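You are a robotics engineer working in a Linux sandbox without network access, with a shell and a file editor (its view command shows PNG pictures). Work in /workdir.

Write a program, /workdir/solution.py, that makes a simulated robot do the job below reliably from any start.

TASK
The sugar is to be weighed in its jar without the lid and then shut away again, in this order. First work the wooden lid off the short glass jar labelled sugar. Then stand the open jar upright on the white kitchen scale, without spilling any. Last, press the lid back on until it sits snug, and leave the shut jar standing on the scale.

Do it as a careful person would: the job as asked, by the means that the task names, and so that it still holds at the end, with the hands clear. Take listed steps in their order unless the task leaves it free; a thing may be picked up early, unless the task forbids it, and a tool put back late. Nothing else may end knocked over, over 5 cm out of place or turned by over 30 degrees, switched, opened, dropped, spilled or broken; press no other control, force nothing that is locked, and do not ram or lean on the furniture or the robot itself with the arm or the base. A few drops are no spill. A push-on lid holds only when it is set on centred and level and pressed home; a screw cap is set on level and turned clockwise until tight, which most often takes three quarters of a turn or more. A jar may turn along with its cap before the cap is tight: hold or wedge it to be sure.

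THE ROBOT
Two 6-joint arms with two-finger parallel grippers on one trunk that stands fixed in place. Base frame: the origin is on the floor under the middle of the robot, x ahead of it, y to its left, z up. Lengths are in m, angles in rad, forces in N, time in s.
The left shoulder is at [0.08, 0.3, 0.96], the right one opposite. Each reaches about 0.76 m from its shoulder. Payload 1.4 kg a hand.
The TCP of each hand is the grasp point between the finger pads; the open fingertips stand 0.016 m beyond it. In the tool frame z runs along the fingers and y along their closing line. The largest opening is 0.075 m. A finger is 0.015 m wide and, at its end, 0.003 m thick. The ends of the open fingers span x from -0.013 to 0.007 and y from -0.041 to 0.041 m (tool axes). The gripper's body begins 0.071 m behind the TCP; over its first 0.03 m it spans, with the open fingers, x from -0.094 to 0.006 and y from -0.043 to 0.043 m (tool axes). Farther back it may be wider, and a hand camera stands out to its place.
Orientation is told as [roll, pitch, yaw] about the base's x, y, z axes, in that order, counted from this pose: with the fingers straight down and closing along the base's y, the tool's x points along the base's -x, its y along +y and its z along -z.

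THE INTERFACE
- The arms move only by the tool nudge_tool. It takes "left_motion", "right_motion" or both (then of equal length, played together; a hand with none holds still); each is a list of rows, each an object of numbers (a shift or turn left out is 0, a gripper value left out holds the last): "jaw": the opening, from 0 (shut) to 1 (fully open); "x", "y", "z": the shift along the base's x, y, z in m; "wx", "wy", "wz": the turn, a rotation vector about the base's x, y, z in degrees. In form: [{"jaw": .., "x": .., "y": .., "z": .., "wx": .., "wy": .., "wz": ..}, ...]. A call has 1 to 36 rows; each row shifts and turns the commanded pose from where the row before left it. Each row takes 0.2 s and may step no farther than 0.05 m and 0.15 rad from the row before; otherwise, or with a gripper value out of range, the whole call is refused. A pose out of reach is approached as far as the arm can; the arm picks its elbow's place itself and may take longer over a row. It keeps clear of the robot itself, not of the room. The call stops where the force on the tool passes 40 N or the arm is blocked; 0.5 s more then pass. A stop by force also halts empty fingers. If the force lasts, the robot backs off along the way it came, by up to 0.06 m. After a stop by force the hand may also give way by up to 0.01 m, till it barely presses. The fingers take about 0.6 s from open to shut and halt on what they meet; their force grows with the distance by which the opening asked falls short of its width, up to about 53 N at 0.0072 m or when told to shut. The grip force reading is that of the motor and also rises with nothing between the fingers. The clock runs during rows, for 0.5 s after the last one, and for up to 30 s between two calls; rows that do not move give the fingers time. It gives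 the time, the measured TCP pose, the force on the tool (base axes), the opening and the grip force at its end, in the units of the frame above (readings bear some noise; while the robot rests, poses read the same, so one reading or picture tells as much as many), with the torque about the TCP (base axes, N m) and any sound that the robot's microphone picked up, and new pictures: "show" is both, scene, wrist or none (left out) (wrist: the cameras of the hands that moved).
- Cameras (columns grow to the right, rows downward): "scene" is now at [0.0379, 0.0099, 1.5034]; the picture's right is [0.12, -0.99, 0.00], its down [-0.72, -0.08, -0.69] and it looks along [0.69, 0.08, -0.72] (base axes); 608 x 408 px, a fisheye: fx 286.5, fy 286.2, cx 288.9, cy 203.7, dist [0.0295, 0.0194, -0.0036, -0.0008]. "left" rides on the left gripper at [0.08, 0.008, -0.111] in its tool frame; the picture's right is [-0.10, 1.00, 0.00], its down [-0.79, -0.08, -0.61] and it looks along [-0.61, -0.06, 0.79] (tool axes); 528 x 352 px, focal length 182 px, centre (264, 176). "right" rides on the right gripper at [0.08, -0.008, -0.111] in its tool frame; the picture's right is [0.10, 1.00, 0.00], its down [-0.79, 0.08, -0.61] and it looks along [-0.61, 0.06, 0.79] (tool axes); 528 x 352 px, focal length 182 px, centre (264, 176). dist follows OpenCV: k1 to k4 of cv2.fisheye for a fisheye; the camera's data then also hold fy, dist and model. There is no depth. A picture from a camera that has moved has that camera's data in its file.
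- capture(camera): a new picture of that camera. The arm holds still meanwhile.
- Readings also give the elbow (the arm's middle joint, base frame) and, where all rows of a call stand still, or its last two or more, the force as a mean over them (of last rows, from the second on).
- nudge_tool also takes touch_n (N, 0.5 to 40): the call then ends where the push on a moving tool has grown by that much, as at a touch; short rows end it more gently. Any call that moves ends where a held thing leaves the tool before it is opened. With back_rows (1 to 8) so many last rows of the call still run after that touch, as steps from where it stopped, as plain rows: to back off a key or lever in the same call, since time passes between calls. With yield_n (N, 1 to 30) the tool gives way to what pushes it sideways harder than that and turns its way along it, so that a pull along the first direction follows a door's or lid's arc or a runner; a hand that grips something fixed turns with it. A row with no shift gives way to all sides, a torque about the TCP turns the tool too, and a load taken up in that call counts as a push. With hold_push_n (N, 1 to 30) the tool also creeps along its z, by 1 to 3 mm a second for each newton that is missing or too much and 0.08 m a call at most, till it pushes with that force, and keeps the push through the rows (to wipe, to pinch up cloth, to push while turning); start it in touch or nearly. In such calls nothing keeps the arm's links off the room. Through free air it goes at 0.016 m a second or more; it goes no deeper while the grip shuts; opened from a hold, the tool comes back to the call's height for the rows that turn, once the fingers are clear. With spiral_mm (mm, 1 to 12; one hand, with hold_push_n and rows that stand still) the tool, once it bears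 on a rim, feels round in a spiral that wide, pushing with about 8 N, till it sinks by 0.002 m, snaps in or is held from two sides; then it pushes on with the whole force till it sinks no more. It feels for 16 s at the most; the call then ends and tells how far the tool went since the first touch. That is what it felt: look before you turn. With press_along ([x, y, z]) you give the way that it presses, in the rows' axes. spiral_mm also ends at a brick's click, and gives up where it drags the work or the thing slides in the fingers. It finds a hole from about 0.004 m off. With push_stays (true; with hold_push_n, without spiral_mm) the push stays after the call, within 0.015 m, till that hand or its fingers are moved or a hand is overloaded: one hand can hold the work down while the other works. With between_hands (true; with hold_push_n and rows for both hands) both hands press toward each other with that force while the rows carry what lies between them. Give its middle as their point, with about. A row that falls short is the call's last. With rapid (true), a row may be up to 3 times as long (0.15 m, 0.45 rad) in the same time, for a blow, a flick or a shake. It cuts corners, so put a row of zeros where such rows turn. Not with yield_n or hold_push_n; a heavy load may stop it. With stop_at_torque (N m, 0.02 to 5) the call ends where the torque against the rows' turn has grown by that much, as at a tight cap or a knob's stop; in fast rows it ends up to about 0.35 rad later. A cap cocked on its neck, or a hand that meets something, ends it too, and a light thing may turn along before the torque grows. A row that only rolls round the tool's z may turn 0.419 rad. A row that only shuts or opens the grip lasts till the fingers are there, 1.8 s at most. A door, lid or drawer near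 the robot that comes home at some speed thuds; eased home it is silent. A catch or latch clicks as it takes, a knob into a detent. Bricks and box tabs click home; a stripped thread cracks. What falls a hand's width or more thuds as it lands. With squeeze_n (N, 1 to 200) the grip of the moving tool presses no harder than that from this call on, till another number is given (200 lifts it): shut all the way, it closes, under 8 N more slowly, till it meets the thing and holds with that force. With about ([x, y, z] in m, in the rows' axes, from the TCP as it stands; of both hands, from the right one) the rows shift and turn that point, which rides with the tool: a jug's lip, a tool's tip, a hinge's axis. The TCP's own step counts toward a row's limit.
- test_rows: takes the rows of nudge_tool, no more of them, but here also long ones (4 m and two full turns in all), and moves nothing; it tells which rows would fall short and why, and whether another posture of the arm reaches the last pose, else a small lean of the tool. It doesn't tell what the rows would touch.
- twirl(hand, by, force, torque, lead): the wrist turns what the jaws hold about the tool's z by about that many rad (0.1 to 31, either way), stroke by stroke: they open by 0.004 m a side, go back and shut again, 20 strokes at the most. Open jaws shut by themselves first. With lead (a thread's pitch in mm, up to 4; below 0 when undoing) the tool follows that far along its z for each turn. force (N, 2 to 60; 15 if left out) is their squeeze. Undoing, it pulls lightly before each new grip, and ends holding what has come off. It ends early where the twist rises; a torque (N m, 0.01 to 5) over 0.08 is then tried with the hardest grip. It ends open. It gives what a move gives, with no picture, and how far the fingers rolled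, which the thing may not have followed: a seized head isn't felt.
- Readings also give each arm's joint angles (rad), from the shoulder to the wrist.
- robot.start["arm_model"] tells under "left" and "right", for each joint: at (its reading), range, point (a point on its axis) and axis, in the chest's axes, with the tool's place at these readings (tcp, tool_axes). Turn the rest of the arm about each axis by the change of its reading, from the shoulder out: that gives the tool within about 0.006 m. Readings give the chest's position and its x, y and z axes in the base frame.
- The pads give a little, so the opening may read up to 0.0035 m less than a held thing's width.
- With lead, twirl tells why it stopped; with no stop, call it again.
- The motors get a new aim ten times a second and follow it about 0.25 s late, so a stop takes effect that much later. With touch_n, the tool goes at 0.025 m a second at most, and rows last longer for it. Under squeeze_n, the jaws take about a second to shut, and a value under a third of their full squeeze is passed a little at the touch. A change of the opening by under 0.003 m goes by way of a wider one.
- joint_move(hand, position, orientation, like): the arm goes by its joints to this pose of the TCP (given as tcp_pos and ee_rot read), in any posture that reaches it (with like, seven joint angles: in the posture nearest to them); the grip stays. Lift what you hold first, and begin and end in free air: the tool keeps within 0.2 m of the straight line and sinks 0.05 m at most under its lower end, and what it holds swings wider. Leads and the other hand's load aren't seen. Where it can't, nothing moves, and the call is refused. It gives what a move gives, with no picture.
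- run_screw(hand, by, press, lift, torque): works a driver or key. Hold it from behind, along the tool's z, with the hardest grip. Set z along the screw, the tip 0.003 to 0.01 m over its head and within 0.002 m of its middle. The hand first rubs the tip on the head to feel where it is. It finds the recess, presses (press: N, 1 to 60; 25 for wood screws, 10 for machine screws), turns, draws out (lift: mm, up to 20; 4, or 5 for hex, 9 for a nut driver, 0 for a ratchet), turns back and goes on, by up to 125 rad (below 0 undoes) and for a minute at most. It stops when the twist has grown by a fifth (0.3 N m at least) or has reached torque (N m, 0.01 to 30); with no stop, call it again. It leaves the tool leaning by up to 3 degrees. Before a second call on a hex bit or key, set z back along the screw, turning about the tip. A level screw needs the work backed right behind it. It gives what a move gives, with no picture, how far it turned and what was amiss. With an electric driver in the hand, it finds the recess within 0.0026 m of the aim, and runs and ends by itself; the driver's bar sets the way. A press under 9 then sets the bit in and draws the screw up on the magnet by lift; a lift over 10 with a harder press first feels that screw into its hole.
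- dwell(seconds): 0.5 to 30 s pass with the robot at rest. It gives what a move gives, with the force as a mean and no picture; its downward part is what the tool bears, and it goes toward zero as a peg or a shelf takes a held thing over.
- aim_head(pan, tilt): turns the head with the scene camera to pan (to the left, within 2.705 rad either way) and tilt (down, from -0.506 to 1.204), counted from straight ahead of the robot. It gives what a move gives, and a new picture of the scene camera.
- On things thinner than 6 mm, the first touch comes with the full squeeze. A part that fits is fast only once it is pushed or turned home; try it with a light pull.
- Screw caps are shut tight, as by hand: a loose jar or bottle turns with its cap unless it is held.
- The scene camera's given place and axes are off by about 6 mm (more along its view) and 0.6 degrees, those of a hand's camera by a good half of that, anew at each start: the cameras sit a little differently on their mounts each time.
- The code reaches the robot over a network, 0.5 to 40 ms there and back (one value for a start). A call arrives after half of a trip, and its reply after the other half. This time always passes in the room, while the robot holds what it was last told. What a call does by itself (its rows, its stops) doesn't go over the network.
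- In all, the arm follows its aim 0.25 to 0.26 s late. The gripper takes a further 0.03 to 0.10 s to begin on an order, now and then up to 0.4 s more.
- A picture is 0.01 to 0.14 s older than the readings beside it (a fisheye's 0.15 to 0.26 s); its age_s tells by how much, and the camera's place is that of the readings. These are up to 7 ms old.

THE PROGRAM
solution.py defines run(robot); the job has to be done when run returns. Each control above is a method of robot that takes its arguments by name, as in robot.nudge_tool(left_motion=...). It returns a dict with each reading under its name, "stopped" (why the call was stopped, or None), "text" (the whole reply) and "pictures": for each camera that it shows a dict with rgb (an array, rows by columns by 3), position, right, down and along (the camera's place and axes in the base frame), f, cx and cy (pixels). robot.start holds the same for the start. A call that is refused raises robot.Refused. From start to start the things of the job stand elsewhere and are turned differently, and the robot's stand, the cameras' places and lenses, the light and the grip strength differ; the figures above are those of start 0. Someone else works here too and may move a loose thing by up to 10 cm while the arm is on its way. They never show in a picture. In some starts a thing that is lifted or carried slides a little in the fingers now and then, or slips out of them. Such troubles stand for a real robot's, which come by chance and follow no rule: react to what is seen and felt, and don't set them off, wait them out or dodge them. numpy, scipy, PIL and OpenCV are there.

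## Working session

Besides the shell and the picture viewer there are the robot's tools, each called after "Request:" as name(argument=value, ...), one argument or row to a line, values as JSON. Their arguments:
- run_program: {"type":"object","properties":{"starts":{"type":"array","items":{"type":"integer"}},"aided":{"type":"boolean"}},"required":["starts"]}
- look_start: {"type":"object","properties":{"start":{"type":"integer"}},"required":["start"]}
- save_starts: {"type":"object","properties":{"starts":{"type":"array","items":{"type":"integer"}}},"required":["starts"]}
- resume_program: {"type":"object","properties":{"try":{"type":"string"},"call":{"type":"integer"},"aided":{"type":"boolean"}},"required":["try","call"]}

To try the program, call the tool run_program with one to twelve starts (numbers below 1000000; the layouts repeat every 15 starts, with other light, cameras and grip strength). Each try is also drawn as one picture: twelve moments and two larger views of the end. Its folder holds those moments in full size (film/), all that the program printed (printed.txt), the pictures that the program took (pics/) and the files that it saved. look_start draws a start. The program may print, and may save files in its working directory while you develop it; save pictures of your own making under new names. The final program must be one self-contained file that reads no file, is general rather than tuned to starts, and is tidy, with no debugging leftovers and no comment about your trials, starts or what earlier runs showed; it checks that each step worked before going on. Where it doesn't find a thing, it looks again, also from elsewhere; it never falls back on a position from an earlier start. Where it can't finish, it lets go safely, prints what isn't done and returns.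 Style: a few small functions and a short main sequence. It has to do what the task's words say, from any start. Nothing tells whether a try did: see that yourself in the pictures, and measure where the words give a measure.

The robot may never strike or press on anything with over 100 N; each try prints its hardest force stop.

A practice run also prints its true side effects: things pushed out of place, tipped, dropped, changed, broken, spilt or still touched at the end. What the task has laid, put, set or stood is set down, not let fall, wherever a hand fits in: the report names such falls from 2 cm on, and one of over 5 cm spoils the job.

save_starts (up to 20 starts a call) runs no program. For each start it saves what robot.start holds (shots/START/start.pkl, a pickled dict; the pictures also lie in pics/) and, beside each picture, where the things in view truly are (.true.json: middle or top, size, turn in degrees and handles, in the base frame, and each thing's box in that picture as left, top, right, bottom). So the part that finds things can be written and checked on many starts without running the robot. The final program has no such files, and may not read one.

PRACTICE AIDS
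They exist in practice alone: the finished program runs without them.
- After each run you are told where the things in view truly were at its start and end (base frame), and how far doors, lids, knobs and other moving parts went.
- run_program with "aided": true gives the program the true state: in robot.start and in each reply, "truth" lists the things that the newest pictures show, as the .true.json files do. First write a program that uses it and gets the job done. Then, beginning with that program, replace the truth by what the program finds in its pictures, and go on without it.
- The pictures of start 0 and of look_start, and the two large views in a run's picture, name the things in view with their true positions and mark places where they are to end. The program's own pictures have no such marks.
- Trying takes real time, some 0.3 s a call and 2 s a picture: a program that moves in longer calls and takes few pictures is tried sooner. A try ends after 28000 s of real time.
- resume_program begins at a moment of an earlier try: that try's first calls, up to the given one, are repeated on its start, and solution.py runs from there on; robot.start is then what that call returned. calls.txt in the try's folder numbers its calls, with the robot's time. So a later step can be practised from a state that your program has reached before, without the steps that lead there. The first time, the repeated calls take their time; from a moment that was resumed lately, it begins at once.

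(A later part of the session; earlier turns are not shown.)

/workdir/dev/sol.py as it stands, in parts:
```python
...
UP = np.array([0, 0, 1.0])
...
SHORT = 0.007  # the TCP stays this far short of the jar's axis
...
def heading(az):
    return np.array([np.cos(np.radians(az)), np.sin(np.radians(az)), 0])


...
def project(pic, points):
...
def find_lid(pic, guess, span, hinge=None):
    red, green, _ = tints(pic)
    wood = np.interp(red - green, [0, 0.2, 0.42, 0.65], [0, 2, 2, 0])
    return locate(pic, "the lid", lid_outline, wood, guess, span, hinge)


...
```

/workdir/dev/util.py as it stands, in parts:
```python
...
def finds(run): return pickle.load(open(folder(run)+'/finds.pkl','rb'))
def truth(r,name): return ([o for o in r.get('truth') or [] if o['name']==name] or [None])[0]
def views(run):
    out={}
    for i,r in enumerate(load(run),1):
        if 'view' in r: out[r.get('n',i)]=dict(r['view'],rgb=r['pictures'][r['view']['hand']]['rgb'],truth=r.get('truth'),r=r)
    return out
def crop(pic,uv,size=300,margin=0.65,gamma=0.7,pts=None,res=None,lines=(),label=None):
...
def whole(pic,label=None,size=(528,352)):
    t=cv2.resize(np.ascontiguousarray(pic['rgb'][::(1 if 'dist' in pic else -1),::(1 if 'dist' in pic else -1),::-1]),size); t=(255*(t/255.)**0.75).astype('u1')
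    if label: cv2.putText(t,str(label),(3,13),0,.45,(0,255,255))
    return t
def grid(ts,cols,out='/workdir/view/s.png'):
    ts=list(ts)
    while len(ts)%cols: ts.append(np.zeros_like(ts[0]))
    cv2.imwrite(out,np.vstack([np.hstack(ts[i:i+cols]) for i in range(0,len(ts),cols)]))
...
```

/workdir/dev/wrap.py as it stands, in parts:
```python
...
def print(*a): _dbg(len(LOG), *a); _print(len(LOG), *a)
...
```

Request:
run_program(
  starts=[0,18,19,22,24,21],
  aided=true,
)

```text
start 0: the program ran to its end; ended at 199 s after 166 calls; force stops 0; side effects: none; picture: runs/024_start0/film.png
truly, at the start (base frame, m): sugar jar middle [0.513, -0.002, 0.934], turned 5.0 degrees; kitchen scale pan top [0.58, -0.162, 0.898], turned 0.0 degrees; kitchen scale middle [0.58, -0.18, 0.889], turned 0.0 degrees; cutlery drawer middle [0.698, 0.285, 0.743], slid to 0.0 (shut 0.0, open 0.4); sugar jar lid middle [0.513, -0.002, 0.987], turned 5.0 degrees; left food cupboard door middle [0.513, -0.214, 0.475], turned to 0.0 degrees (shut 0.0, open 95.0); slice of bread middle [0.834, -0.35, 0.893]; side plate middle [0.835, -0.35, 0.89], turned -90.0 degrees; teaspoon middle [0.805, 0.405, 0.887], turned -18.0 degrees
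truly, at the end (base frame, m): sugar jar middle [0.573, -0.152, 0.952], turned -14.0 degrees; kitchen scale pan top [0.58, -0.162, 0.898], turned 0.0 degrees; sugar jar lid middle [0.573, -0.152, 1.005], turned -11.0 degrees; kitchen scale middle [0.58, -0.18, 0.889], turned 0.0 degrees; kitchen scale tare button middle [0.635, -0.266, 0.899], slid to -0.0 (shut 0.0, open 0.002)
truly, parts that move: cutlery drawer slides from 0 (shut) to 400 (open) mm: 0 at the start, 0 to 0 on the way, 0 at the end; left food cupboard door turns from 0 (shut) to 95 (open) degrees: 0 at the start, 0 to 0 on the way, 0 at the end; kettle switch turns from 0 (shut) to 14 (open) degrees: 0 at the start, 0 to 0 on the way, 0 at the end; toaster browning dial turns from 0 (shut) to 250 (open) degrees: 100 at the start, 100 to 100 on the way, 100 at the end; kitchen scale tare button slides from 0 (shut) to 2 (open) mm: -0 at the start, -0 to -0 on the way, -0 at the end
76 hold_lid_aside: stopped in row 4 (right hand): the held thing left the tool; the commanded pose is now the measured one
166 Done: the shut jar stands on the scale.

start 18: the program ran to its end; ended at 160 s after 137 calls; force stops 0; side effects: none; picture: runs/024_start18/film.png
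truly, at the start (base frame, m): sugar jar middle [0.584, 0.248, 0.934], turned 156.0 degrees; kitchen scale pan top [0.63, -0.062, 0.898], turned 0.0 degrees; sugar jar lid middle [0.584, 0.248, 0.987], turned 156.0 degrees; kitchen scale tare button middle [0.685, -0.166, 0.899], slid to -0.0 (shut 0.0, open 0.002); kitchen scale middle [0.63, -0.08, 0.889], turned 0.0 degrees; cutlery drawer middle [0.748, 0.385, 0.743], slid to 0.0 (shut 0.0, open 0.4)
truly, at the end (base frame, m): sugar jar middle [0.617, -0.052, 0.952], turned 118.0 degrees; kitchen scale pan top [0.63, -0.062, 0.898], turned 0.0 degrees; sugar jar lid middle [0.617, -0.052, 1.005], turned 78.0 degrees; kitchen scale tare button middle [0.685, -0.166, 0.899], slid to -0.0 (shut 0.0, open 0.002); kitchen scale middle [0.63, -0.08, 0.889], turned 0.0 degrees
truly, parts that move: kitchen scale tare button slides from 0 (shut) to 2 (open) mm: -0 at the start, -0 to -0 on the way, -0 at the end; cutlery drawer slides from 0 (shut) to 400 (open) mm: 0 at the start, 0 to 0 on the way, 0 at the end; toaster browning dial turns from 0 (shut) to 250 (open) degrees: 100 at the start, 100 to 100 on the way, 100 at the end
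137 Done: the shut jar stands on the scale.

start 19: the program ran to its end; ended at 177 s after 155 calls; force stops 0; side effects: none; picture: runs/024_start19/film.png
truly, at the start (base frame, m): sugar jar middle [0.673, 0.11, 0.934], turned -143.0 degrees; kitchen scale pan top [0.63, -0.062, 0.898], turned 0.0 degrees; kitchen scale tare button middle [0.685, -0.166, 0.899], slid to -0.0 (shut 0.0, open 0.002); kitchen scale middle [0.63, -0.08, 0.889], turned 0.0 degrees; sugar jar lid middle [0.673, 0.11, 0.987], turned -143.0 degrees; cutlery drawer middle [0.748, 0.385, 0.743], slid to 0.0 (shut 0.0, open 0.4)
truly, at the end (base frame, m): sugar jar middle [0.622, -0.053, 0.952], turned -164.0 degrees; kitchen scale pan top [0.63, -0.062, 0.898], turned 0.0 degrees; sugar jar lid middle [0.622, -0.053, 1.005], turned 156.0 degrees; kitchen scale tare button middle [0.685, -0.166, 0.899], slid to -0.0 (shut 0.0, open 0.002); kitchen scale middle [0.63, -0.08, 0.889], turned 0.0 degrees
truly, parts that move: kitchen scale tare button slides from 0 (shut) to 2 (open) mm: -0 at the start, -0 to -0 on the way, -0 at the end; cutlery drawer slides from 0 (shut) to 400 (open) mm: 0 at the start, 0 to 0 on the way, 0 at the end; kettle switch turns from 0 (shut) to 14 (open) degrees: 0 at the start, 0 to 0 on the way, 0 at the end; toaster browning dial turns from 0 (shut) to 250 (open) degrees: 100 at the start, 100 to 100 on the way, 100 at the end
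155 Done: the shut jar stands on the scale.

start 22: the program ran to its end; ended at 207 s after 180 calls; force stops 0; side effects: none; picture: runs/024_start22/film.png
truly, at the start (base frame, m): sugar jar middle [0.581, 0.047, 0.934], turned 81.0 degrees; kitchen scale pan top [0.63, -0.112, 0.898], turned 0.0 degrees; kitchen scale middle [0.63, -0.13, 0.889], turned 0.0 degrees; sugar jar lid middle [0.581, 0.047, 0.987], turned 81.0 degrees; cutlery drawer middle [0.748, 0.335, 0.743], slid to 0.0 (shut 0.0, open 0.4)
truly, at the end (base frame, m): sugar jar middle [0.623, -0.109, 0.952], turned 77.0 degrees; kitchen scale pan top [0.63, -0.112, 0.898], turned 0.0 degrees; sugar jar lid middle [0.623, -0.109, 1.005], turned 31.0 degrees; kitchen scale tare button middle [0.685, -0.216, 0.899], slid to -0.0 (shut 0.0, open 0.002); kitchen scale middle [0.63, -0.13, 0.889], turned 0.0 degrees
truly, parts that move: cutlery drawer slides from 0 (shut) to 400 (open) mm: 0 at the start, 0 to 0 on the way, 0 at the end; kettle switch turns from 0 (shut) to 14 (open) degrees: 0 at the start, 0 to 0 on the way, 0 at the end; toaster browning dial turns from 0 (shut) to 250 (open) degrees: 100 at the start, 100 to 100 on the way, 100 at the end; kitchen scale tare button slides from 0 (shut) to 2 (open) mm: -0 at the start, -0 to -0 on the way, -0 at the end
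93 stand_jar_on_scale: stopped in row 4 (left hand): the held thing left the tool; the commanded pose is now the measured one
180 Done: the shut jar stands on the scale.

start 24: the program ran to its end; ended at 326 s after 313 calls; force stops 0; side effects: none; picture: runs/024_start24/film.png
truly, at the start (base frame, m): sugar jar middle [0.571, 0.242, 0.934], turned -156.0 degrees; kitchen scale pan top [0.63, -0.062, 0.898], turned 0.0 degrees; sugar jar lid middle [0.571, 0.242, 0.987], turned -156.0 degrees; kitchen scale tare button middle [0.685, -0.166, 0.899], slid to -0.0 (shut 0.0, open 0.002); kitchen scale middle [0.63, -0.08, 0.889], turned 0.0 degrees; cutlery drawer middle [0.748, 0.385, 0.743], slid to 0.0 (shut 0.0, open 0.4)
truly, at the end (base frame, m): sugar jar middle [0.626, -0.051, 0.952], turned -175.0 degrees; kitchen scale pan top [0.63, -0.062, 0.898], turned 0.0 degrees; sugar jar lid middle [0.659, -0.169, 0.909], turned 106.0 degrees; kitchen scale tare button middle [0.685, -0.166, 0.899], slid to -0.0 (shut 0.0, open 0.002); kitchen scale middle [0.63, -0.08, 0.889], turned 0.0 degrees
truly, parts that move: kitchen scale tare button slides from 0 (shut) to 2 (open) mm: -0 at the start, -0 to -0 on the way, -0 at the end; cutlery drawer slides from 0 (shut) to 400 (open) mm: 0 at the start, 0 to 0 on the way, 0 at the end; kettle switch turns from 0 (shut) to 14 (open) degrees: 0 at the start, 0 to 0 on the way, 0 at the end; toaster browning dial turns from 0 (shut) to 250 (open) degrees: 100 at the start, 100 to 100 on the way, 100 at the end
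31 work_lid_off: the jar has slipped or is caught
62 work_lid_off: the jar has slipped or is caught
218 press_lid_on: the lid does not sink over the neck
281 press_lid_on: the lid does not sink over the neck
283 press_lid_on: the lid does not lift
285 press_lid_on: the lid does not lift
287 press_lid_on: the lid does not lift
289 press_lid_on: the lid does not lift
291 press_lid_on: the lid does not lift
293 press_lid_on: the lid does not lift
296 let_go: the lid does not lift
313 Not done: press lid on, leave jar on scale

start 21: the program ran to its end; ended at 309 s after 304 calls; force stops 0; side effects: jar sugar/cap is still touched; picture: runs/024_start21/film.png
truly, at the start (base frame, m): sugar jar middle [0.687, 0.116, 0.934], turned -26.0 degrees; kitchen scale pan top [0.58, -0.112, 0.898], turned 0.0 degrees; kitchen scale middle [0.58, -0.13, 0.889], turned 0.0 degrees; cutlery drawer middle [0.698, 0.335, 0.743], slid to 0.0 (shut 0.0, open 0.4); sugar jar lid middle [0.687, 0.116, 0.987], turned -26.0 degrees; slice of bread middle [0.834, -0.3, 0.893]; side plate middle [0.835, -0.3, 0.89], turned -90.0 degrees; egg middle [0.791, -0.513, 0.908], turned 162.0 degrees; left food cupboard door middle [0.513, -0.164, 0.475], turned to 0.0 degrees (shut 0.0, open 95.0)
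truly, at the end (base frame, m): sugar jar middle [0.628, -0.078, 0.952], turned -72.0 degrees; kitchen scale pan top [0.58, -0.112, 0.898], turned 0.0 degrees; sugar jar lid middle [0.677, 0.028, 1.018], turned -86.0 degrees; kitchen scale middle [0.58, -0.13, 0.889], turned 0.0 degrees; kitchen scale tare button middle [0.635, -0.216, 0.899], slid to -0.0 (shut 0.0, open 0.002); mug middle [0.865, 0.255, 0.927], turned -155.0 degrees; kettle switch middle [0.963, 0.163, 0.918], turned to 0.0 degrees (shut 0.0, open 14.0); mug middle [0.835, 0.355, 0.927], turned 170.0 degrees; slice of bread middle [0.834, -0.3, 0.893]; side plate middle [0.835, -0.3, 0.89], turned -90.0 degrees; cutlery drawer middle [0.698, 0.335, 0.743], slid to 0.0 (shut 0.0, open 0.4); kettle middle [1.06, 0.187, 0.994], turned -90.0 degrees; kettle lid middle [1.061, 0.215, 1.095], turned to -0.0 degrees (shut 0.0, open 82.0); kettle base middle [1.06, 0.218, 0.891], turned -90.0 degrees
truly, parts that move: cutlery drawer slides from 0 (shut) to 400 (open) mm: 0 at the start, 0 to 0 on the way, 0 at the end; left food cupboard door turns from 0 (shut) to 95 (open) degrees: 0 at the start, 0 to 0 on the way, 0 at the end; kitchen scale tare button slides from 0 (shut) to 2 (open) mm: -0 at the start, -0 to -0 on the way, -0 at the end; kettle switch turns from 0 (shut) to 14 (open) degrees: 0 at the start, 0 to 0 on the way, 0 at the end; kettle lid turns from 0 (shut) to 82 (open) degrees: -0 at the start, -0 to -0 on the way, -0 at the end; toaster browning dial turns from 0 (shut) to 250 (open) degrees: 100 at the start, 100 to 100 on the way, 100 at the end
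163 press_lid_on: the lid does not sink over the neck
202 press_lid_on: the lid does not sink over the neck
266 press_lid_on: the lid does not sink over the neck
268 press_lid_on: the lid does not lift
270 press_lid_on: the lid does not lift
272 press_lid_on: the lid does not lift
274 press_lid_on: the lid does not lift
278 press_lid_on: the lid does not lift
283 let_go: the lid does not lift
286 let_go: the lid does not lift
289 let_go: the lid does not lift
292 let_go: the lid does not lift
295 let_go: the lid does not lift
298 let_go: the lid does not lift
301 let_go: the lid does not lift
304 let_go: the lid does not lift
304 Not done: press lid on, leave jar on scale
```

```bash
cd /workdir && grep -n "" runs/024_start21/debug.txt | sed -n '/hold_lid/,$p;/press_lid_on/,$p' | uniq | cut -d: -f2- | sed 's/array//g; s/press_lid_on/plo/' | head -70 | cut -c1-230
```

```text
126 plo/sight right t 142 [ 479.5 -159.7 1066.1] az 34 th 78.5 roll 0.1 turn [-0.4 -1.6  0. ] gap 0.0697 [('jar', ([ 568., -102.,  995.]), 0), ('lid', ([ 471., -161., 1057.]), 1)]
       find_glass [609.1 -73.3 992.6] 0.61
129 plo/centre_lid right t 146 [ 592.1  -84.1 1042.9] az 36 th 77.7 roll 0.2 turn [-0.5 -1.5  0.4] gap 0.0697 [('jar', ([ 568., -102.,  995.]), 0), ('lid', ([ 585.,  -86., 1034.]), 0)]
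       find_glass [605.4 -80.9 997.9] 0.34
       find_lid [ 593.4  -83.6 1031.5    1.4   -2.    -0. ] 0.82
134 plo/centre_lid right t 150 [ 605.5  -81.3 1034.1] az 35 th 75.2 roll -0.1 turn [-0.5 -1.3  0.2] gap 0.0697 [('jar', ([ 568., -102.,  995.]), 0), ('lid', ([ 598.,  -83., 1026.]), 3)]
       find_glass [ 604.5  -90.3 1000.3] 0.31
       find_lid [ 606.4  -81.  1022.6   -0.1    0.2   -0. ] 0.68
138 plo/centre_lid right t 155 [ 602.8  -89.8 1034.4] az 36 th 75.4 roll -0.2 turn [-0.6 -1.5  0.6] gap 0.0697 [('jar', ([ 568., -102.,  995.]), 0), ('lid', ([ 595.,  -90., 1025.]), 2)]
       find_glass [ 616.2  -81.2 1004.6] 0.36
       find_lid [ 604.3  -89.1 1023. ] 0.78
145 plo/centre_lid right t 161 [ 615.6  -82.4 1038. ] az 35 th 75.1 roll 0.2 turn [-0.6 -1.4  0.3] gap 0.0697 [('jar', ([ 568., -102.,  995.]), 0), ('lid', ([ 609.,  -85., 1029.]), 3)]
       find_glass [ 621.9  -78.5 1005.2] 0.37
       find_lid [ 616.6  -82.2 1026.4] 0.83
148 plo/centre_lid right t 165 [ 622.   -78.4 1041.9] az 35 th 75.7 roll -0.0 turn [-0.5 -1.6  0.2] gap 0.0697 [('jar', ([ 568., -102.,  995.]), 0), ('lid', ([ 615.,  -80., 1032.]), 2)]
       find_glass [ 635.1  -65.6 1010.1] 0.39
       find_lid [ 623.2  -77.9 1030.4    0.3   -0.4    0. ] 0.83
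163 plo: the lid does not sink over the neck
168 plo/sight right t 184 [ 545.8 -126.7 1081.9] az 35 th 78.2 roll -0.0 turn [-0.5 -1.7  0.7] gap 0.0697 [('jar', ([ 568., -102.,  995.]), 0), ('lid', ([ 538., -128., 1072.]), 1)]
       find_glass [643.1 -14.9 985.9] 0.40
171 plo/centre_lid right t 188 [ 627.2  -27.2 1036.8] az 35 th 77.8 roll 0.2 turn [-0.6 -1.4  0.3] gap 0.0697 [('jar', ([ 568., -102.,  995.]), 0), ('lid', ([ 620.,  -29., 1027.]), 0)]
       find_glass [653.7  -9.5 998. ] 0.35
       find_lid [ 628.6  -26.5 1025.5    0.9   -1.3   -0. ] 0.45
173 plo/centre_lid right t 191 [ 652.4  -10.1 1032.3] az 35 th 75.8 roll 0.6 turn [-0.5 -1.2  0.2] gap 0.0697 [('jar', ([590., -92., 995.]), 0), ('lid', ([ 646.,  -12., 1023.]), 2)]
       find_glass [663.1  -6.5 993.9] 0.32
       find_lid [ 653.6   -9.6 1020.7   -0.1    0.1    0. ] 0.58
175 plo/centre_lid right t 193 [ 662.6   -6.9 1031.4] az 35 th 75.9 roll 0.5 turn [-0.4 -1.3 -0.1] gap 0.0697 [('jar', ([599., -89., 995.]), 0), ('lid', ([ 655.,   -8., 1021.]), 2)]
       find_glass [ 670.2   -5.5 1003.7] 0.30
       find_lid [ 664.1   -6.8 1019.8   -0.1    0.1    0. ] 0.58
182 plo/centre_lid right t 200 [ 669.    -4.9 1038.9] az 35 th 76.3 roll -0.0 turn [-0.4 -1.3 -0. ] gap 0.0697 [('jar', ([608., -86., 995.]), 0), ('lid', ([ 661.,   -3., 1029.]), 2)]
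       find_glass [ 685.3    5.6 1008.5] 0.35
       find_lid [ 670.7   -4.4 1027.5    0.4   -0.6    0. ] 0.65
192 plo/centre_lid right t 209 [ 681.7    6.1 1039.1] az 35 th 74.6 roll 0.0 turn [-0.6 -1.4  0.3] gap 0.0697 [('jar', ([617., -82., 995.]), 0), ('lid', ([ 676.,    4., 1029.]), 3)]
       find_glass [ 690.9   12.5 1015.8] 0.37
       find_lid [ 682.6    6.3 1027.7   -0.4    0.6    0. ] 0.74
202 plo: the lid does not sink over the neck
207 plo/sight right t 227 [ 602.7  -46.1 1069.5] az 35 th 77.4 roll 0.1 turn [-0.5 -1.6  0.6] gap 0.0697 [('jar', ([628., -78., 995.]), 0), ('lid', ([ 595.,  -47., 1059.]), 1)]
       find_glass [ 702.7   55.4 1004.9] 0.35
210 plo/centre_lid right t 231 [ 687.8   42.6 1056.1] az 35 th 77.6 roll -0.1 turn [-0.6 -1.4  0.2] gap 0.0697 [('jar', ([628., -78., 995.]), 0), ('lid', ([ 682.,   41., 1045.]), 1)]
       find_glass [ 703.9   47.3 1014.6] 0.32
       find_lid [ 689.2   43.3 1044.7    1.3   -1.9    0. ] 0.82
   !! 211 plo/centre_lid/reach/go None ['right hand out of reach, approached as far as the arm can: row 1 (row 1: the arm is stretched; short by 0.01 m and 0.017 rad)']
   !! 212 plo/centre_lid/reach/go None ['right hand out of reach, approached as far as the arm can: row 1 (row 1: the arm is stretched; short by 0.009 m and 0.017 rad)']
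   !! 213 plo/centre_lid/reach/go None ['right hand out of reach, approached as far as the arm can: row 1 (row 1: the arm is stretched; short by 0.015 m and 0.0 rad)']
   !! 214 plo/centre_lid/reach/go None ['right hand out of reach, approached as far as the arm can: row 1 (row 1: the arm is stretched; short by 0.015 m and 0.0 rad)']
   !! 215 plo/centre_lid/reach/go None ['right hand out of reach, approached as far as the arm can: row 1 (row 1: the arm is stretched; short by 0.012 m and 0.0 rad)']
   !! 216 plo/centre_lid/reach/go None ['right hand out of reach, approached as far as the arm can: row 1 (row 1: the arm is stretched; short by 0.012 m and 0.0 rad)']
   !! 217 plo/centre_lid/reach/go None ['right hand out of reach, approached as far as the arm can: row 1 (row 1: the arm is stretched; short by 0.012 m and 0.0 rad)']
   !! 218 plo/centre_lid/reach/go None ['right hand out of reach, approached as far as the arm can: row 1 (row 1: the arm is stretched; short by 0.01 m and 0.017 rad)']
   !! 219 plo/centre_lid/reach/go None ['right hand out of reach, approached as far as the arm can: row 1 (row 1: the arm is stretched; short by 0.009 m and 0.017 rad)']
220 plo/centre_lid right t 239 [ 693.2   45.1 1047.6] az 35 th 75.9 roll 0.3 turn [-0.6 -1.2  0.3] gap 0.0697 [('jar', ([628., -78., 995.]), 0), ('lid', ([ 689.,   45., 1038.]), 2)]
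       find_glass [ 705.5   47.9 1015. ] 0.37
       find_lid [ 694.1   45.3 1036.1    0.4   -0.6   -0. ] 0.81
   !! 221 plo/centre_lid/reach/go None ['right hand out of reach, approached as far as the arm can: row 1 (row 1: the arm is stretched; short by 0.012 m and 0.017 rad)']
   !! 222 plo/centre_lid/reach/go None ['right hand out of reach, approached as far as the arm can: row 1 (row 1: the arm is stretched; short by 0.013 m and 0.035 rad)']
   !! 223 plo/centre_lid/reach/go None ['right hand out of reach, approached as far as the arm can: row 1 (row 1: the arm is stretched; short by 0.012 m and 0.035 rad)']
   !! 224 plo/centre_lid/reach/go None ['right hand out of reach, approached as far as the arm can: row 1 (row 1: the arm is stretched; short by 0.013 m and 0.035 rad)']
   !! 225 plo/centre_lid/reach/go None ['right hand out of reach, approached as far as the arm can: row 1 (row 1: the arm is stretched; short by 0.012 m and 0.035 rad)']
   !! 226 plo/centre_lid/reach/go None ['right hand out of reach, approached as far as the arm can: row 1 (row 1: the arm is stretched; short by 0.011 m and 0.017 rad)']
   !! 227 plo/centre_lid/reach/go None ['right hand out of reach, approached as far as the arm can: row 1 (row 1: the arm is stretched; short by 0.011 m and 0.035 rad)']
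   !! 228 plo/centre_lid/reach/go None ['right hand out of reach, approached as far as the arm can: row 1 (row 1: the arm is stretched; short by 0.011 m and 0.035 rad)']
   !! 229 plo/centre_lid/reach/go None ['right hand out of reach, approached as far as the arm can: row 1 (row 1: the arm is stretched; short by 0.012 m and 0.017 rad)']
230 plo/centre_lid right t 248 [ 694.6   44.9 1035.9] az 35 th 74.9 roll 0.3 turn [-0.7 -1.3  0.4] gap 0.0697 [('jar', ([628., -78., 995.]), 0), ('lid', ([ 690.,   46., 1025.]), 3)]
       find_glass [ 701.1   42.8 1011.4] 0.37
       find_lid [ 695.7   45.4 1024.7   -0.5    0.7    0. ] 0.77
   !! 231 plo/centre_lid/reach/go None ['right hand out of reach, approached as far as the arm can: row 1 (row 1: the arm is stretched; short by 0.01 m and 0.017 rad)']
   !! 232 plo/centre_lid/reach/go None ['right hand out of reach, approached as far as the arm can: row 1 (row 1: the arm is stretched; short by 0.008 m and 0.017 rad)']
   !! 233 plo/centre_lid/reach/go None ['right hand out of reach, approached as far as the arm can: row 1 (row 1: the arm is stretched; short by 0.009 m and 0.017 rad)']
   !! 234 plo/centre_lid/reach/go None ['right hand out of reach, approached as far as the arm can: row 1 (row 1: the arm is stretched; short by 0.006 m and 0.017 rad)']
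   !! 235 plo/centre_lid/reach/go None ['right hand out of reach, approached as far as the arm can: row 1 (row 1: the arm is stretched; short by 0.006 m and 0.0 rad)']
```

```bash
cd /workdir && sed -n '/press_lid_on/,$p' runs/024_start24/debug.txt | sed 's/array//g; s/press_lid_on/plo/' | head -60 | cut -c1-230
```

```text
178 plo/sight right t 197 [ 533.   -99.  1069.5] az 34 th 79.1 roll 0.6 turn [0.5 0.4 0.6] gap 0.068 [('jar', ([626., -51., 995.]), 0), ('lid', ([ 532., -105., 1053.]), 6)]
       find_glass [656.4 -28.6 996.8] 0.65
181 plo/centre_lid right t 201 [ 639.3  -39.2 1049.2] az 35 th 77.6 roll 0.3 turn [0.5 0.7 0.6] gap 0.068 [('jar', ([626., -51., 995.]), 0), ('lid', ([ 639.,  -46., 1033.]), 5)]
       find_glass [672.6 -26.  998.1] 0.35
       find_lid [ 642.3  -35.9 1033.9    3.7   -5.3   -0. ] 0.80
188 plo/centre_lid right t 208 [ 671.8  -28.6 1036.6] az 35 th 71.2 roll 0.0 turn [0.6 0.7 0.2] gap 0.068 [('jar', ([626., -51., 995.]), 0), ('lid', ([ 671.,  -36., 1020.]), 2)]
       find_glass [657.9 -31.  994.9] 0.37
       find_lid [ 673.9  -26.5 1021.3   -0.4    0.6    0. ] 0.66
191 plo/centre_lid right t 211 [ 654.6  -33.  1033. ] az 35 th 71.7 roll -0.3 turn [0.5 0.7 0.4] gap 0.068 [('jar', ([626., -51., 995.]), 0), ('lid', ([ 654.,  -40., 1016.]), 1)]
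       find_glass [668.4 -26.2 995.3] 0.36
       find_lid [ 655.4  -31.9 1017.     0.3   -0.4    0. ] 0.67
201 plo/centre_lid right t 220 [ 668.2  -27.2 1037.5] az 35 th 71.5 roll -0.0 turn [0.5 0.7 0.3] gap 0.068 [('jar', ([626., -51., 995.]), 0), ('lid', ([ 668.,  -34., 1020.]), 1)]
       find_glass [ 660.4  -30.6 1007.1] 0.42
       find_lid [ 669.2  -25.9 1021.3    0.1   -0.1    0. ] 0.66
209 plo/centre_lid right t 228 [ 658.6  -31.4 1047.3] az 35 th 71.3 roll -0.0 turn [0.5 0.7 0.6] gap 0.068 [('jar', ([626., -51., 995.]), 0), ('lid', ([ 658.,  -37., 1031.]), 2)]
       find_glass [673.2 -20.7 996.3] 0.40
       find_lid [ 659.2  -30.3 1031.1    0.4   -0.6    0. ] 0.82
218 plo: the lid does not sink over the neck
223 plo/sight right t 244 [ 584.8  -80.9 1048.9] az 35 th 76.6 roll -0.3 turn [0.5 0.6 0.9] gap 0.068 [('jar', ([626., -51., 995.]), 0), ('lid', ([ 584.,  -86., 1033.]), 4)]
       find_glass [ 708.5   -8.4 1018.1] 0.49
225 plo/centre_lid right t 247 [ 692.9  -21.9 1071.6] az 35 th 78.0 roll -0.4 turn [0.4 0.6 0.8] gap 0.068 [('jar', ([626., -51., 995.]), 0), ('lid', ([ 694.,  -30., 1055.]), 5)]
       find_glass [ 702.2    2.2 1017.8] 0.32
       find_lid [ 694.9  -20.2 1055.9    4.3   -6.2    0.1] 0.80
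   !! 226 plo/centre_lid/reach/go None ['right hand out of reach, approached as far as the arm can: row 2 (row 2: the arm is stretched; short by 0.01 m and 0.052 rad)']
   !! 227 plo/centre_lid/reach/go None ['right hand out of reach, approached as far as the arm can: row 1 (row 1: the arm is stretched; short by 0.012 m and 0.035 rad)']
   !! 228 plo/centre_lid/reach/go None ['right hand out of reach, approached as far as the arm can: row 1 (row 1: the arm is stretched; short by 0.012 m and 0.052 rad)']
   !! 229 plo/centre_lid/reach/go None ['right hand out of reach, approached as far as the arm can: row 1 (row 1: the arm is stretched; short by 0.01 m and 0.035 rad)']
   !! 230 plo/centre_lid/reach/go None ['right hand out of reach, approached as far as the arm can: row 1 (row 1: the arm is stretched; short by 0.01 m and 0.017 rad)']
   !! 231 plo/centre_lid/reach/go None ['right hand out of reach, approached as far as the arm can: row 1 (row 1: the arm is stretched; short by 0.01 m and 0.017 rad)']
   !! 232 plo/centre_lid/reach/go None ['right hand out of reach, approached as far as the arm can: row 1 (row 1: the arm is stretched; short by 0.01 m and 0.017 rad)']
   !! 233 plo/centre_lid/reach/go None ['right hand out of reach, approached as far as the arm can: row 1 (row 1: the arm is stretched; short by 0.01 m and 0.017 rad)']
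   !! 234 plo/centre_lid/reach/go None ['right hand out of reach, approached as far as the arm can: row 1 (row 1: the arm is stretched; short by 0.01 m and 0.017 rad)']
235 plo/centre_lid right t 256 [ 698.    -7.6 1055.5] az 35 th 71.9 roll 0.4 turn [0.6 0.6 0.3] gap 0.068 [('jar', ([626., -51., 995.]), 0), ('lid', ([ 698.,  -15., 1038.]), 1)]
       find_glass [ 707.9   13.  1022.5] 0.33
       find_lid [ 698.8   -6.5 1039.5    0.6   -0.9   -0. ] 0.85
   !! 236 plo/centre_lid/reach/go None ['right hand out of reach, approached as far as the arm can: row 1 (row 1: the arm is stretched; short by 0.011 m and 0.017 rad)']
   !! 237 plo/centre_lid/reach/go None ['right hand out of reach, approached as far as the arm can: row 1 (row 1: the arm is stretched; short by 0.011 m and 0.017 rad)']
   !! 238 plo/centre_lid/reach/go None ['right hand out of reach, approached as far as the arm can: row 1 (row 1: the arm is stretched; short by 0.01 m and 0.017 rad)']
   !! 239 plo/centre_lid/reach/go None ['right hand out of reach, approached as far as the arm can: row 1 (row 1: the arm is stretched; short by 0.011 m and 0.0 rad)']
   !! 240 plo/centre_lid/reach/go None ['right hand out of reach, approached as far as the arm can: row 1 (row 1: the arm is stretched; short by 0.012 m and 0.0 rad)']
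   !! 241 plo/centre_lid/reach/go None ['right hand out of reach, approached as far as the arm can: row 1 (row 1: the arm is stretched; short by 0.012 m and 0.0 rad)']
   !! 242 plo/centre_lid/reach/go None ['right hand out of reach, approached as far as the arm can: row 1 (row 1: the arm is stretched; short by 0.019 m and 0.017 rad)']
   !! 243 plo/centre_lid/reach/go None ['right hand out of reach, approached as far as the arm can: row 1 (row 1: the arm is stretched; short by 0.02 m and 0.017 rad)']
   !! 244 plo/centre_lid/reach/go None ['right hand out of reach, approached as far as the arm can: row 1 (row 1: the arm is stretched; short by 0.019 m and 0.017 rad)']
245 plo/centre_lid right t 264 [ 694.6   -1.6 1061. ] az 35 th 72.3 roll 0.0 turn [0.5 0.6 0.4] gap 0.068 [('jar', ([626., -51., 995.]), 0), ('lid', ([ 695.,   -9., 1044.]), 1)]
       find_glass [ 707.2   25.9 1028.4] 0.33
       find_lid [ 697.     0.9 1045.7    0.4   -0.6   -0. ] 0.80
   !! 246 plo/centre_lid/reach/go None ['right hand out of reach, approached as far as the arm can: row 1 (row 1: the arm is stretched; short by 0.013 m and 0.0 rad)']
   !! 247 plo/centre_lid/reach/go None ['right hand out of reach, approached as far as the arm can: row 1 (row 1: the arm is stretched; short by 0.015 m and 0.0 rad)']
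   !! 248 plo/centre_lid/reach/go None ['right hand out of reach, approached as far as the arm can: row 1 (row 1: the arm is stretched; short by 0.017 m and 0.0 rad)']
   !! 249 plo/centre_lid/reach/go None ['right hand out of reach, approached as far as the arm can: row 1 (row 1: the arm is stretched; short by 0.015 m and 0.0 rad)']
   !! 250 plo/centre_lid/reach/go None ['right hand out of reach, approached as far as the arm can: row 1 (row 1: the arm is stretched; short by 0.014 m and 0.0 rad)']
   !! 251 plo/centre_lid/reach/go None ['right hand out of reach, approached as far as the arm can: row 1 (row 1: the arm is stretched; short by 0.015 m and 0.0 rad)']
   !! 252 plo/centre_lid/reach/go None ['right hand out of reach, approached as far as the arm can: row 1 (row 1: the arm is stretched; short by 0.014 m and 0.0 rad)']
   !! 253 plo/centre_lid/reach/go None ['right hand out of reach, approached as far as the arm can: row 1 (row 1: the arm is stretched; short by 0.014 m and 0.0 rad)']
   !! 254 plo/centre_lid/reach/go None ['right hand out of reach, approached as far as the arm can: row 1 (row 1: the arm is stretched; short by 0.012 m and 0.0 rad)']
255 plo/centre_lid right t 273 [ 691.9    4.6 1059.9] az 35 th 72.2 roll -0.1 turn [0.5 0.6 0.3] gap 0.068 [('jar', ([626., -51., 995.]), 0), ('lid', ([ 693.,   -2., 1043.]), 1)]
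       find_glass [ 713.5   36.  1040.6] 0.36
       find_lid [ 693.2    5.4 1043.8    0.7   -1.     0. ] 0.83
   !! 256 plo/centre_lid/reach/go None ['right hand out of reach, approached as far as the arm can: row 1 (row 1: the arm is stretched; short by 0.014 m and 0.0 rad)']
```

```bash
cd /workdir/dev && cat > v.py <<'E'
import sys,sol
from util import *
def tile(run,n,zoom=True):
    v=views(run)[n]; v=dict(v,rgb=v['rgb'].copy()); pts=[]
    for name,m,a,out,sc in finds(run):
        if m==n and name.startswith('find') and out is not None:
            pts.append(project(v,(sol.lid_outline if name=='find_lid' else sol.glass_outline)(v,out)[0]))
    if zoom and pts: return crop(v,np.concatenate(pts),352,0.9,pts=np.concatenate(pts)[::3],label=f'{run} {n}')
    for p in pts:
        for u in p[::2]: cv2.circle(v['rgb'],tuple(u.round().astype(int)),0,(0,255,0))
    return whole(v,f'{run} {n}')
if __name__=='__main__':
    zoom=sys.argv[1]=='z'; grid([tile(a.split(':')[0],int(a.split(':')[1]),zoom) for a in sys.argv[2:]],3 if zoom else 2)
E
grep -h -A1 "press_lid_on/sight right" ../runs/024*/debug.txt | sed 's/array//g' | cut -c1-200 | head -44 | grep -B1 find_glass | cut -c1-200; python v.py w 024_start21:126 024_start24:178 024_start21:129 021_start3:120
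```

```text
146 press_lid_on/sight right t 168 [ 478.5 -210.8 1067.8] az 34 th 79.3 roll 0.9 turn [-2.9 -0.5 -0.2] gap 0.0681 [('jar', ([ 571., -154.,  995.]), 0), ('lid', ([ 479., -208., 1056.]), 2)]
       find_glass [ 570.7 -156.5  995.1] 0.72
--
117 press_lid_on/sight right t 127 [ 531.4 -119.8 1069.4] az 34 th 79.3 roll 0.6 turn [-0.1  0.8 -1.3] gap 0.0679 [('jar', ([615., -54., 995.]), 0), ('lid', ([ 530., -116., 1056.]), 4)]
       find_glass [617.8 -56.9 995.8] 0.69
--
133 press_lid_on/sight right t 144 [ 505.   -97.6 1077.8] az 34 th 80.1 roll 1.9 turn [-1.4  7.4  0.6] gap 0.0698 [('jar', ([622., -54., 995.]), 0), ('lid', ([ 537., -104., 1062.]), 3)]
       find_glass [ 596.   -42.5 1001.9] 0.67
--
126 press_lid_on/sight right t 142 [ 479.5 -159.7 1066.1] az 34 th 78.5 roll 0.1 turn [-0.4 -1.6  0. ] gap 0.0697 [('jar', ([ 568., -102.,  995.]), 0), ('lid', ([ 471., -161., 1057.]), 1)]
       find_glass [609.1 -73.3 992.6] 0.61
--
168 press_lid_on/sight right t 184 [ 545.8 -126.7 1081.9] az 35 th 78.2 roll -0.0 turn [-0.5 -1.7  0.7] gap 0.0697 [('jar', ([ 568., -102.,  995.]), 0), ('lid', ([ 538., -128., 1072.]), 1)]
       find_glass [643.1 -14.9 985.9] 0.40
--
207 press_lid_on/sight right t 227 [ 602.7  -46.1 1069.5] az 35 th 77.4 roll 0.1 turn [-0.5 -1.6  0.6] gap 0.0697 [('jar', ([628., -78., 995.]), 0), ('lid', ([ 595.,  -47., 1059.]), 1)]
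       find_glass [ 702.7   55.4 1004.9] 0.35
--
138 press_lid_on/sight right t 156 [ 528.5 -167.7 1060.7] az 34 th 77.2 roll 0.2 turn [-1.6 -0.9  0.5] gap 0.0696 [('jar', ([ 620., -109.,  995.]), 0), ('lid', ([ 528., -168., 1047.]), 1)]
       find_glass [ 623.1 -106.9  995.7] 0.69
--
178 press_lid_on/sight right t 197 [ 533.   -99.  1069.5] az 34 th 79.1 roll 0.6 turn [0.5 0.4 0.6] gap 0.068 [('jar', ([626., -51., 995.]), 0), ('lid', ([ 532., -105., 1053.]), 6)]
       find_glass [656.4 -28.6 996.8] 0.65
--
223 press_lid_on/sight right t 244 [ 584.8  -80.9 1048.9] az 35 th 76.6 roll -0.3 turn [0.5 0.6 0.9] gap 0.068 [('jar', ([626., -51., 995.]), 0), ('lid', ([ 584.,  -86., 1033.]), 4)]
       find_glass [ 708.5   -8.4 1018.1] 0.49Traceback (most recent call last):
  File "/workdir/dev/v.py", line 13, in <module>
    zoom=sys.argv[1]=='z'; grid([tile(a.split(':')[0],int(a.split(':')[1]),zoom) for a in sys.argv[2:]],3 if zoom else 2)
                                 ~~~~^^^^^^^^^^^^^^^^^^^^^^^^^^^^^^^^^^^^^^^^^^^
  File "/workdir/dev/v.py", line 5, in tile
    for name,m,a,out,sc in finds(run):
        ^^^^^^^^^^^^^^^
ValueError: not enough values to unpack (expected 5, got 4)
```

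```bash
cd /workdir/dev && python v.py w 024_start21:126 024_start24:178 024_start21:129 024_start0:146
```

```text
(no output)
```

View /workdir/view/s.png

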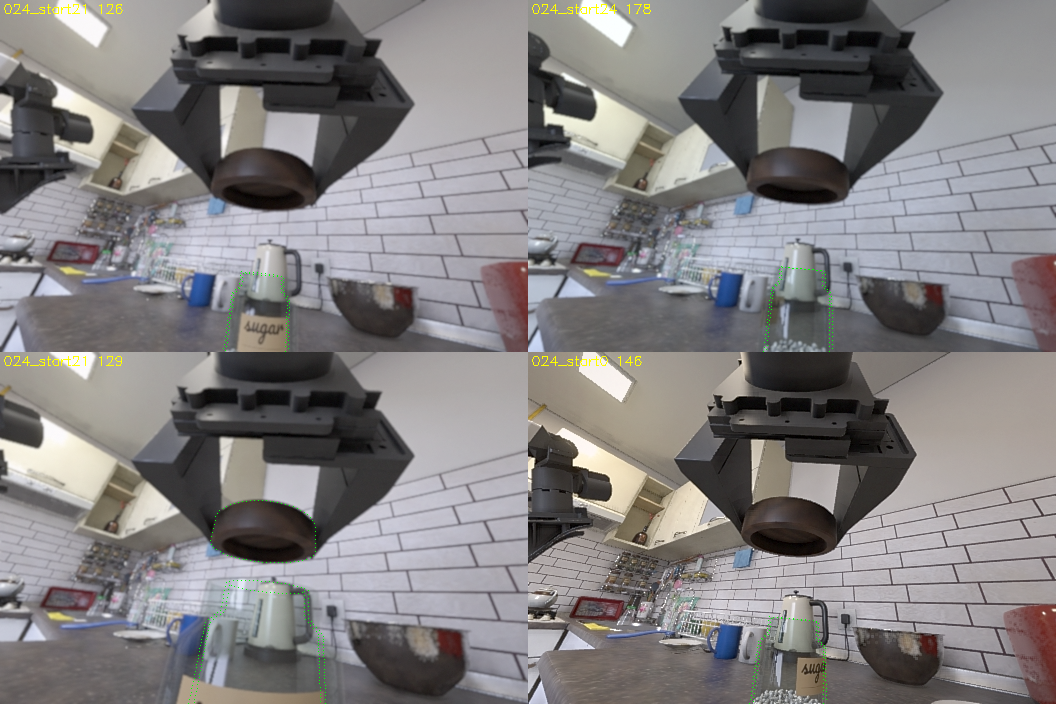

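```bash
cd /workdir/dev && cat > gv.py <<'E'
# all views of the open glass, with a reference place in the hand's frame
import sol,os
from util import *
from t12 import frame
from multiprocessing import Pool
cv2.setNumThreads(1)
def one(run):
    V=views(run); out=[]; new=run>='024'
    for f in finds(run):
        name,n=f[:2]
        if name!='find_glass' or n not in V or any(o['n']==n for o in out): continue
        v=V[n]; w=v['r']['where']; J=truth(v,'sugar jar'); Ld=truth(v,'sugar jar lid')
        if J is None or 'carry' in w or (v['hand']=='left' and w.startswith('shut')): continue
        T=np.array(J['centre'])+[0,0,.043]
        if v['hand']=='right':
            if Ld is None or np.array(Ld['centre'])[2]-T[2]<0.025: continue
            z=v['rot'][:,2]; az=np.degrees(np.arctan2(z[1],z[0]))
            p=sol.find_lid(v,v['tcp']+SHORT*heading(az)-.012*UP,0.025,v['rot'][:,1])
            ref=p[:3]+Rot.from_rotvec(p[3:]).apply(0.01*UP)+T-Ld['centre']
        else: ref=None
        out.append(dict(run=run,n=n,hand=v['hand'],w=w,T=T,ref=ref,old=f[3],pic={k:v[k] for k in v if k not in('r','truth')}))
    L=[o for o in out if o['hand']=='left']
    if L:
        off=np.median([(o['old'][:3] if new else o['old'][0]+.097*UP)-o['T'] for o in L if o['old'] is not None],0)
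        for o in L: o['ref']=o['T']+off
    for o in out: o['range']=np.hypot(*(o['ref']-o['pic']['position'])[:2]); o['rise']=(o['pic']['position']-o['ref'])[2]
    return [o for o in out if o['range']>0.1]
if __name__=='__main__':
    runs=[os.path.basename(d) for d in sorted(glob.glob('/workdir/runs/02[0-9]*')) if os.path.exists(d+'/finds.pkl')]
    with Pool(2) as P: R=sum(P.map(one,runs),[])
    pickle.dump(R,open('gv.pkl','wb')); print(len(R))
    import collections; print(sorted(collections.Counter((o['hand'],round(o['range']*50)*20,round(o['rise']*50)*20) for o in R).items()))
E
time python gv.py
```

```text
219
[(('left', 140, -100), 10), (('left', 140, -80), 2), (('left', 160, -100), 15), (('left', 160, -80), 1), (('left', 180, -100), 4), (('left', 180, -80), 32), (('left', 180, -60), 1), (('left', 200, -100), 7), (('left', 200, -80), 5), (('left', 200, 0), 1), (('left', 220, -40), 9), (('left', 220, -20), 14), (('left', 220, 0), 2), (('left', 240, -40), 3), (('left', 240, -20), 2), (('left', 240, 0), 2), (('right', 100, 0), 1), (('right', 120, -20), 38), (('right', 120, 0), 3), (('right', 140, -40), 2), (('right', 140, -20), 31), (('right', 140, 0), 4), (('right', 140, 20), 1), (('right', 160, -20), 2), (('right', 160, 40), 1), (('right', 180, -20), 2), (('right', 180, 0), 5), (('right', 200, -20), 7), (('right', 200, 0), 6), (('right', 220, 20), 3), (('right', 240, 0), 1), (('right', 240, 20), 2)]
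real	1m25.012s
user	2m5.247s
sys	0m29.503s
```

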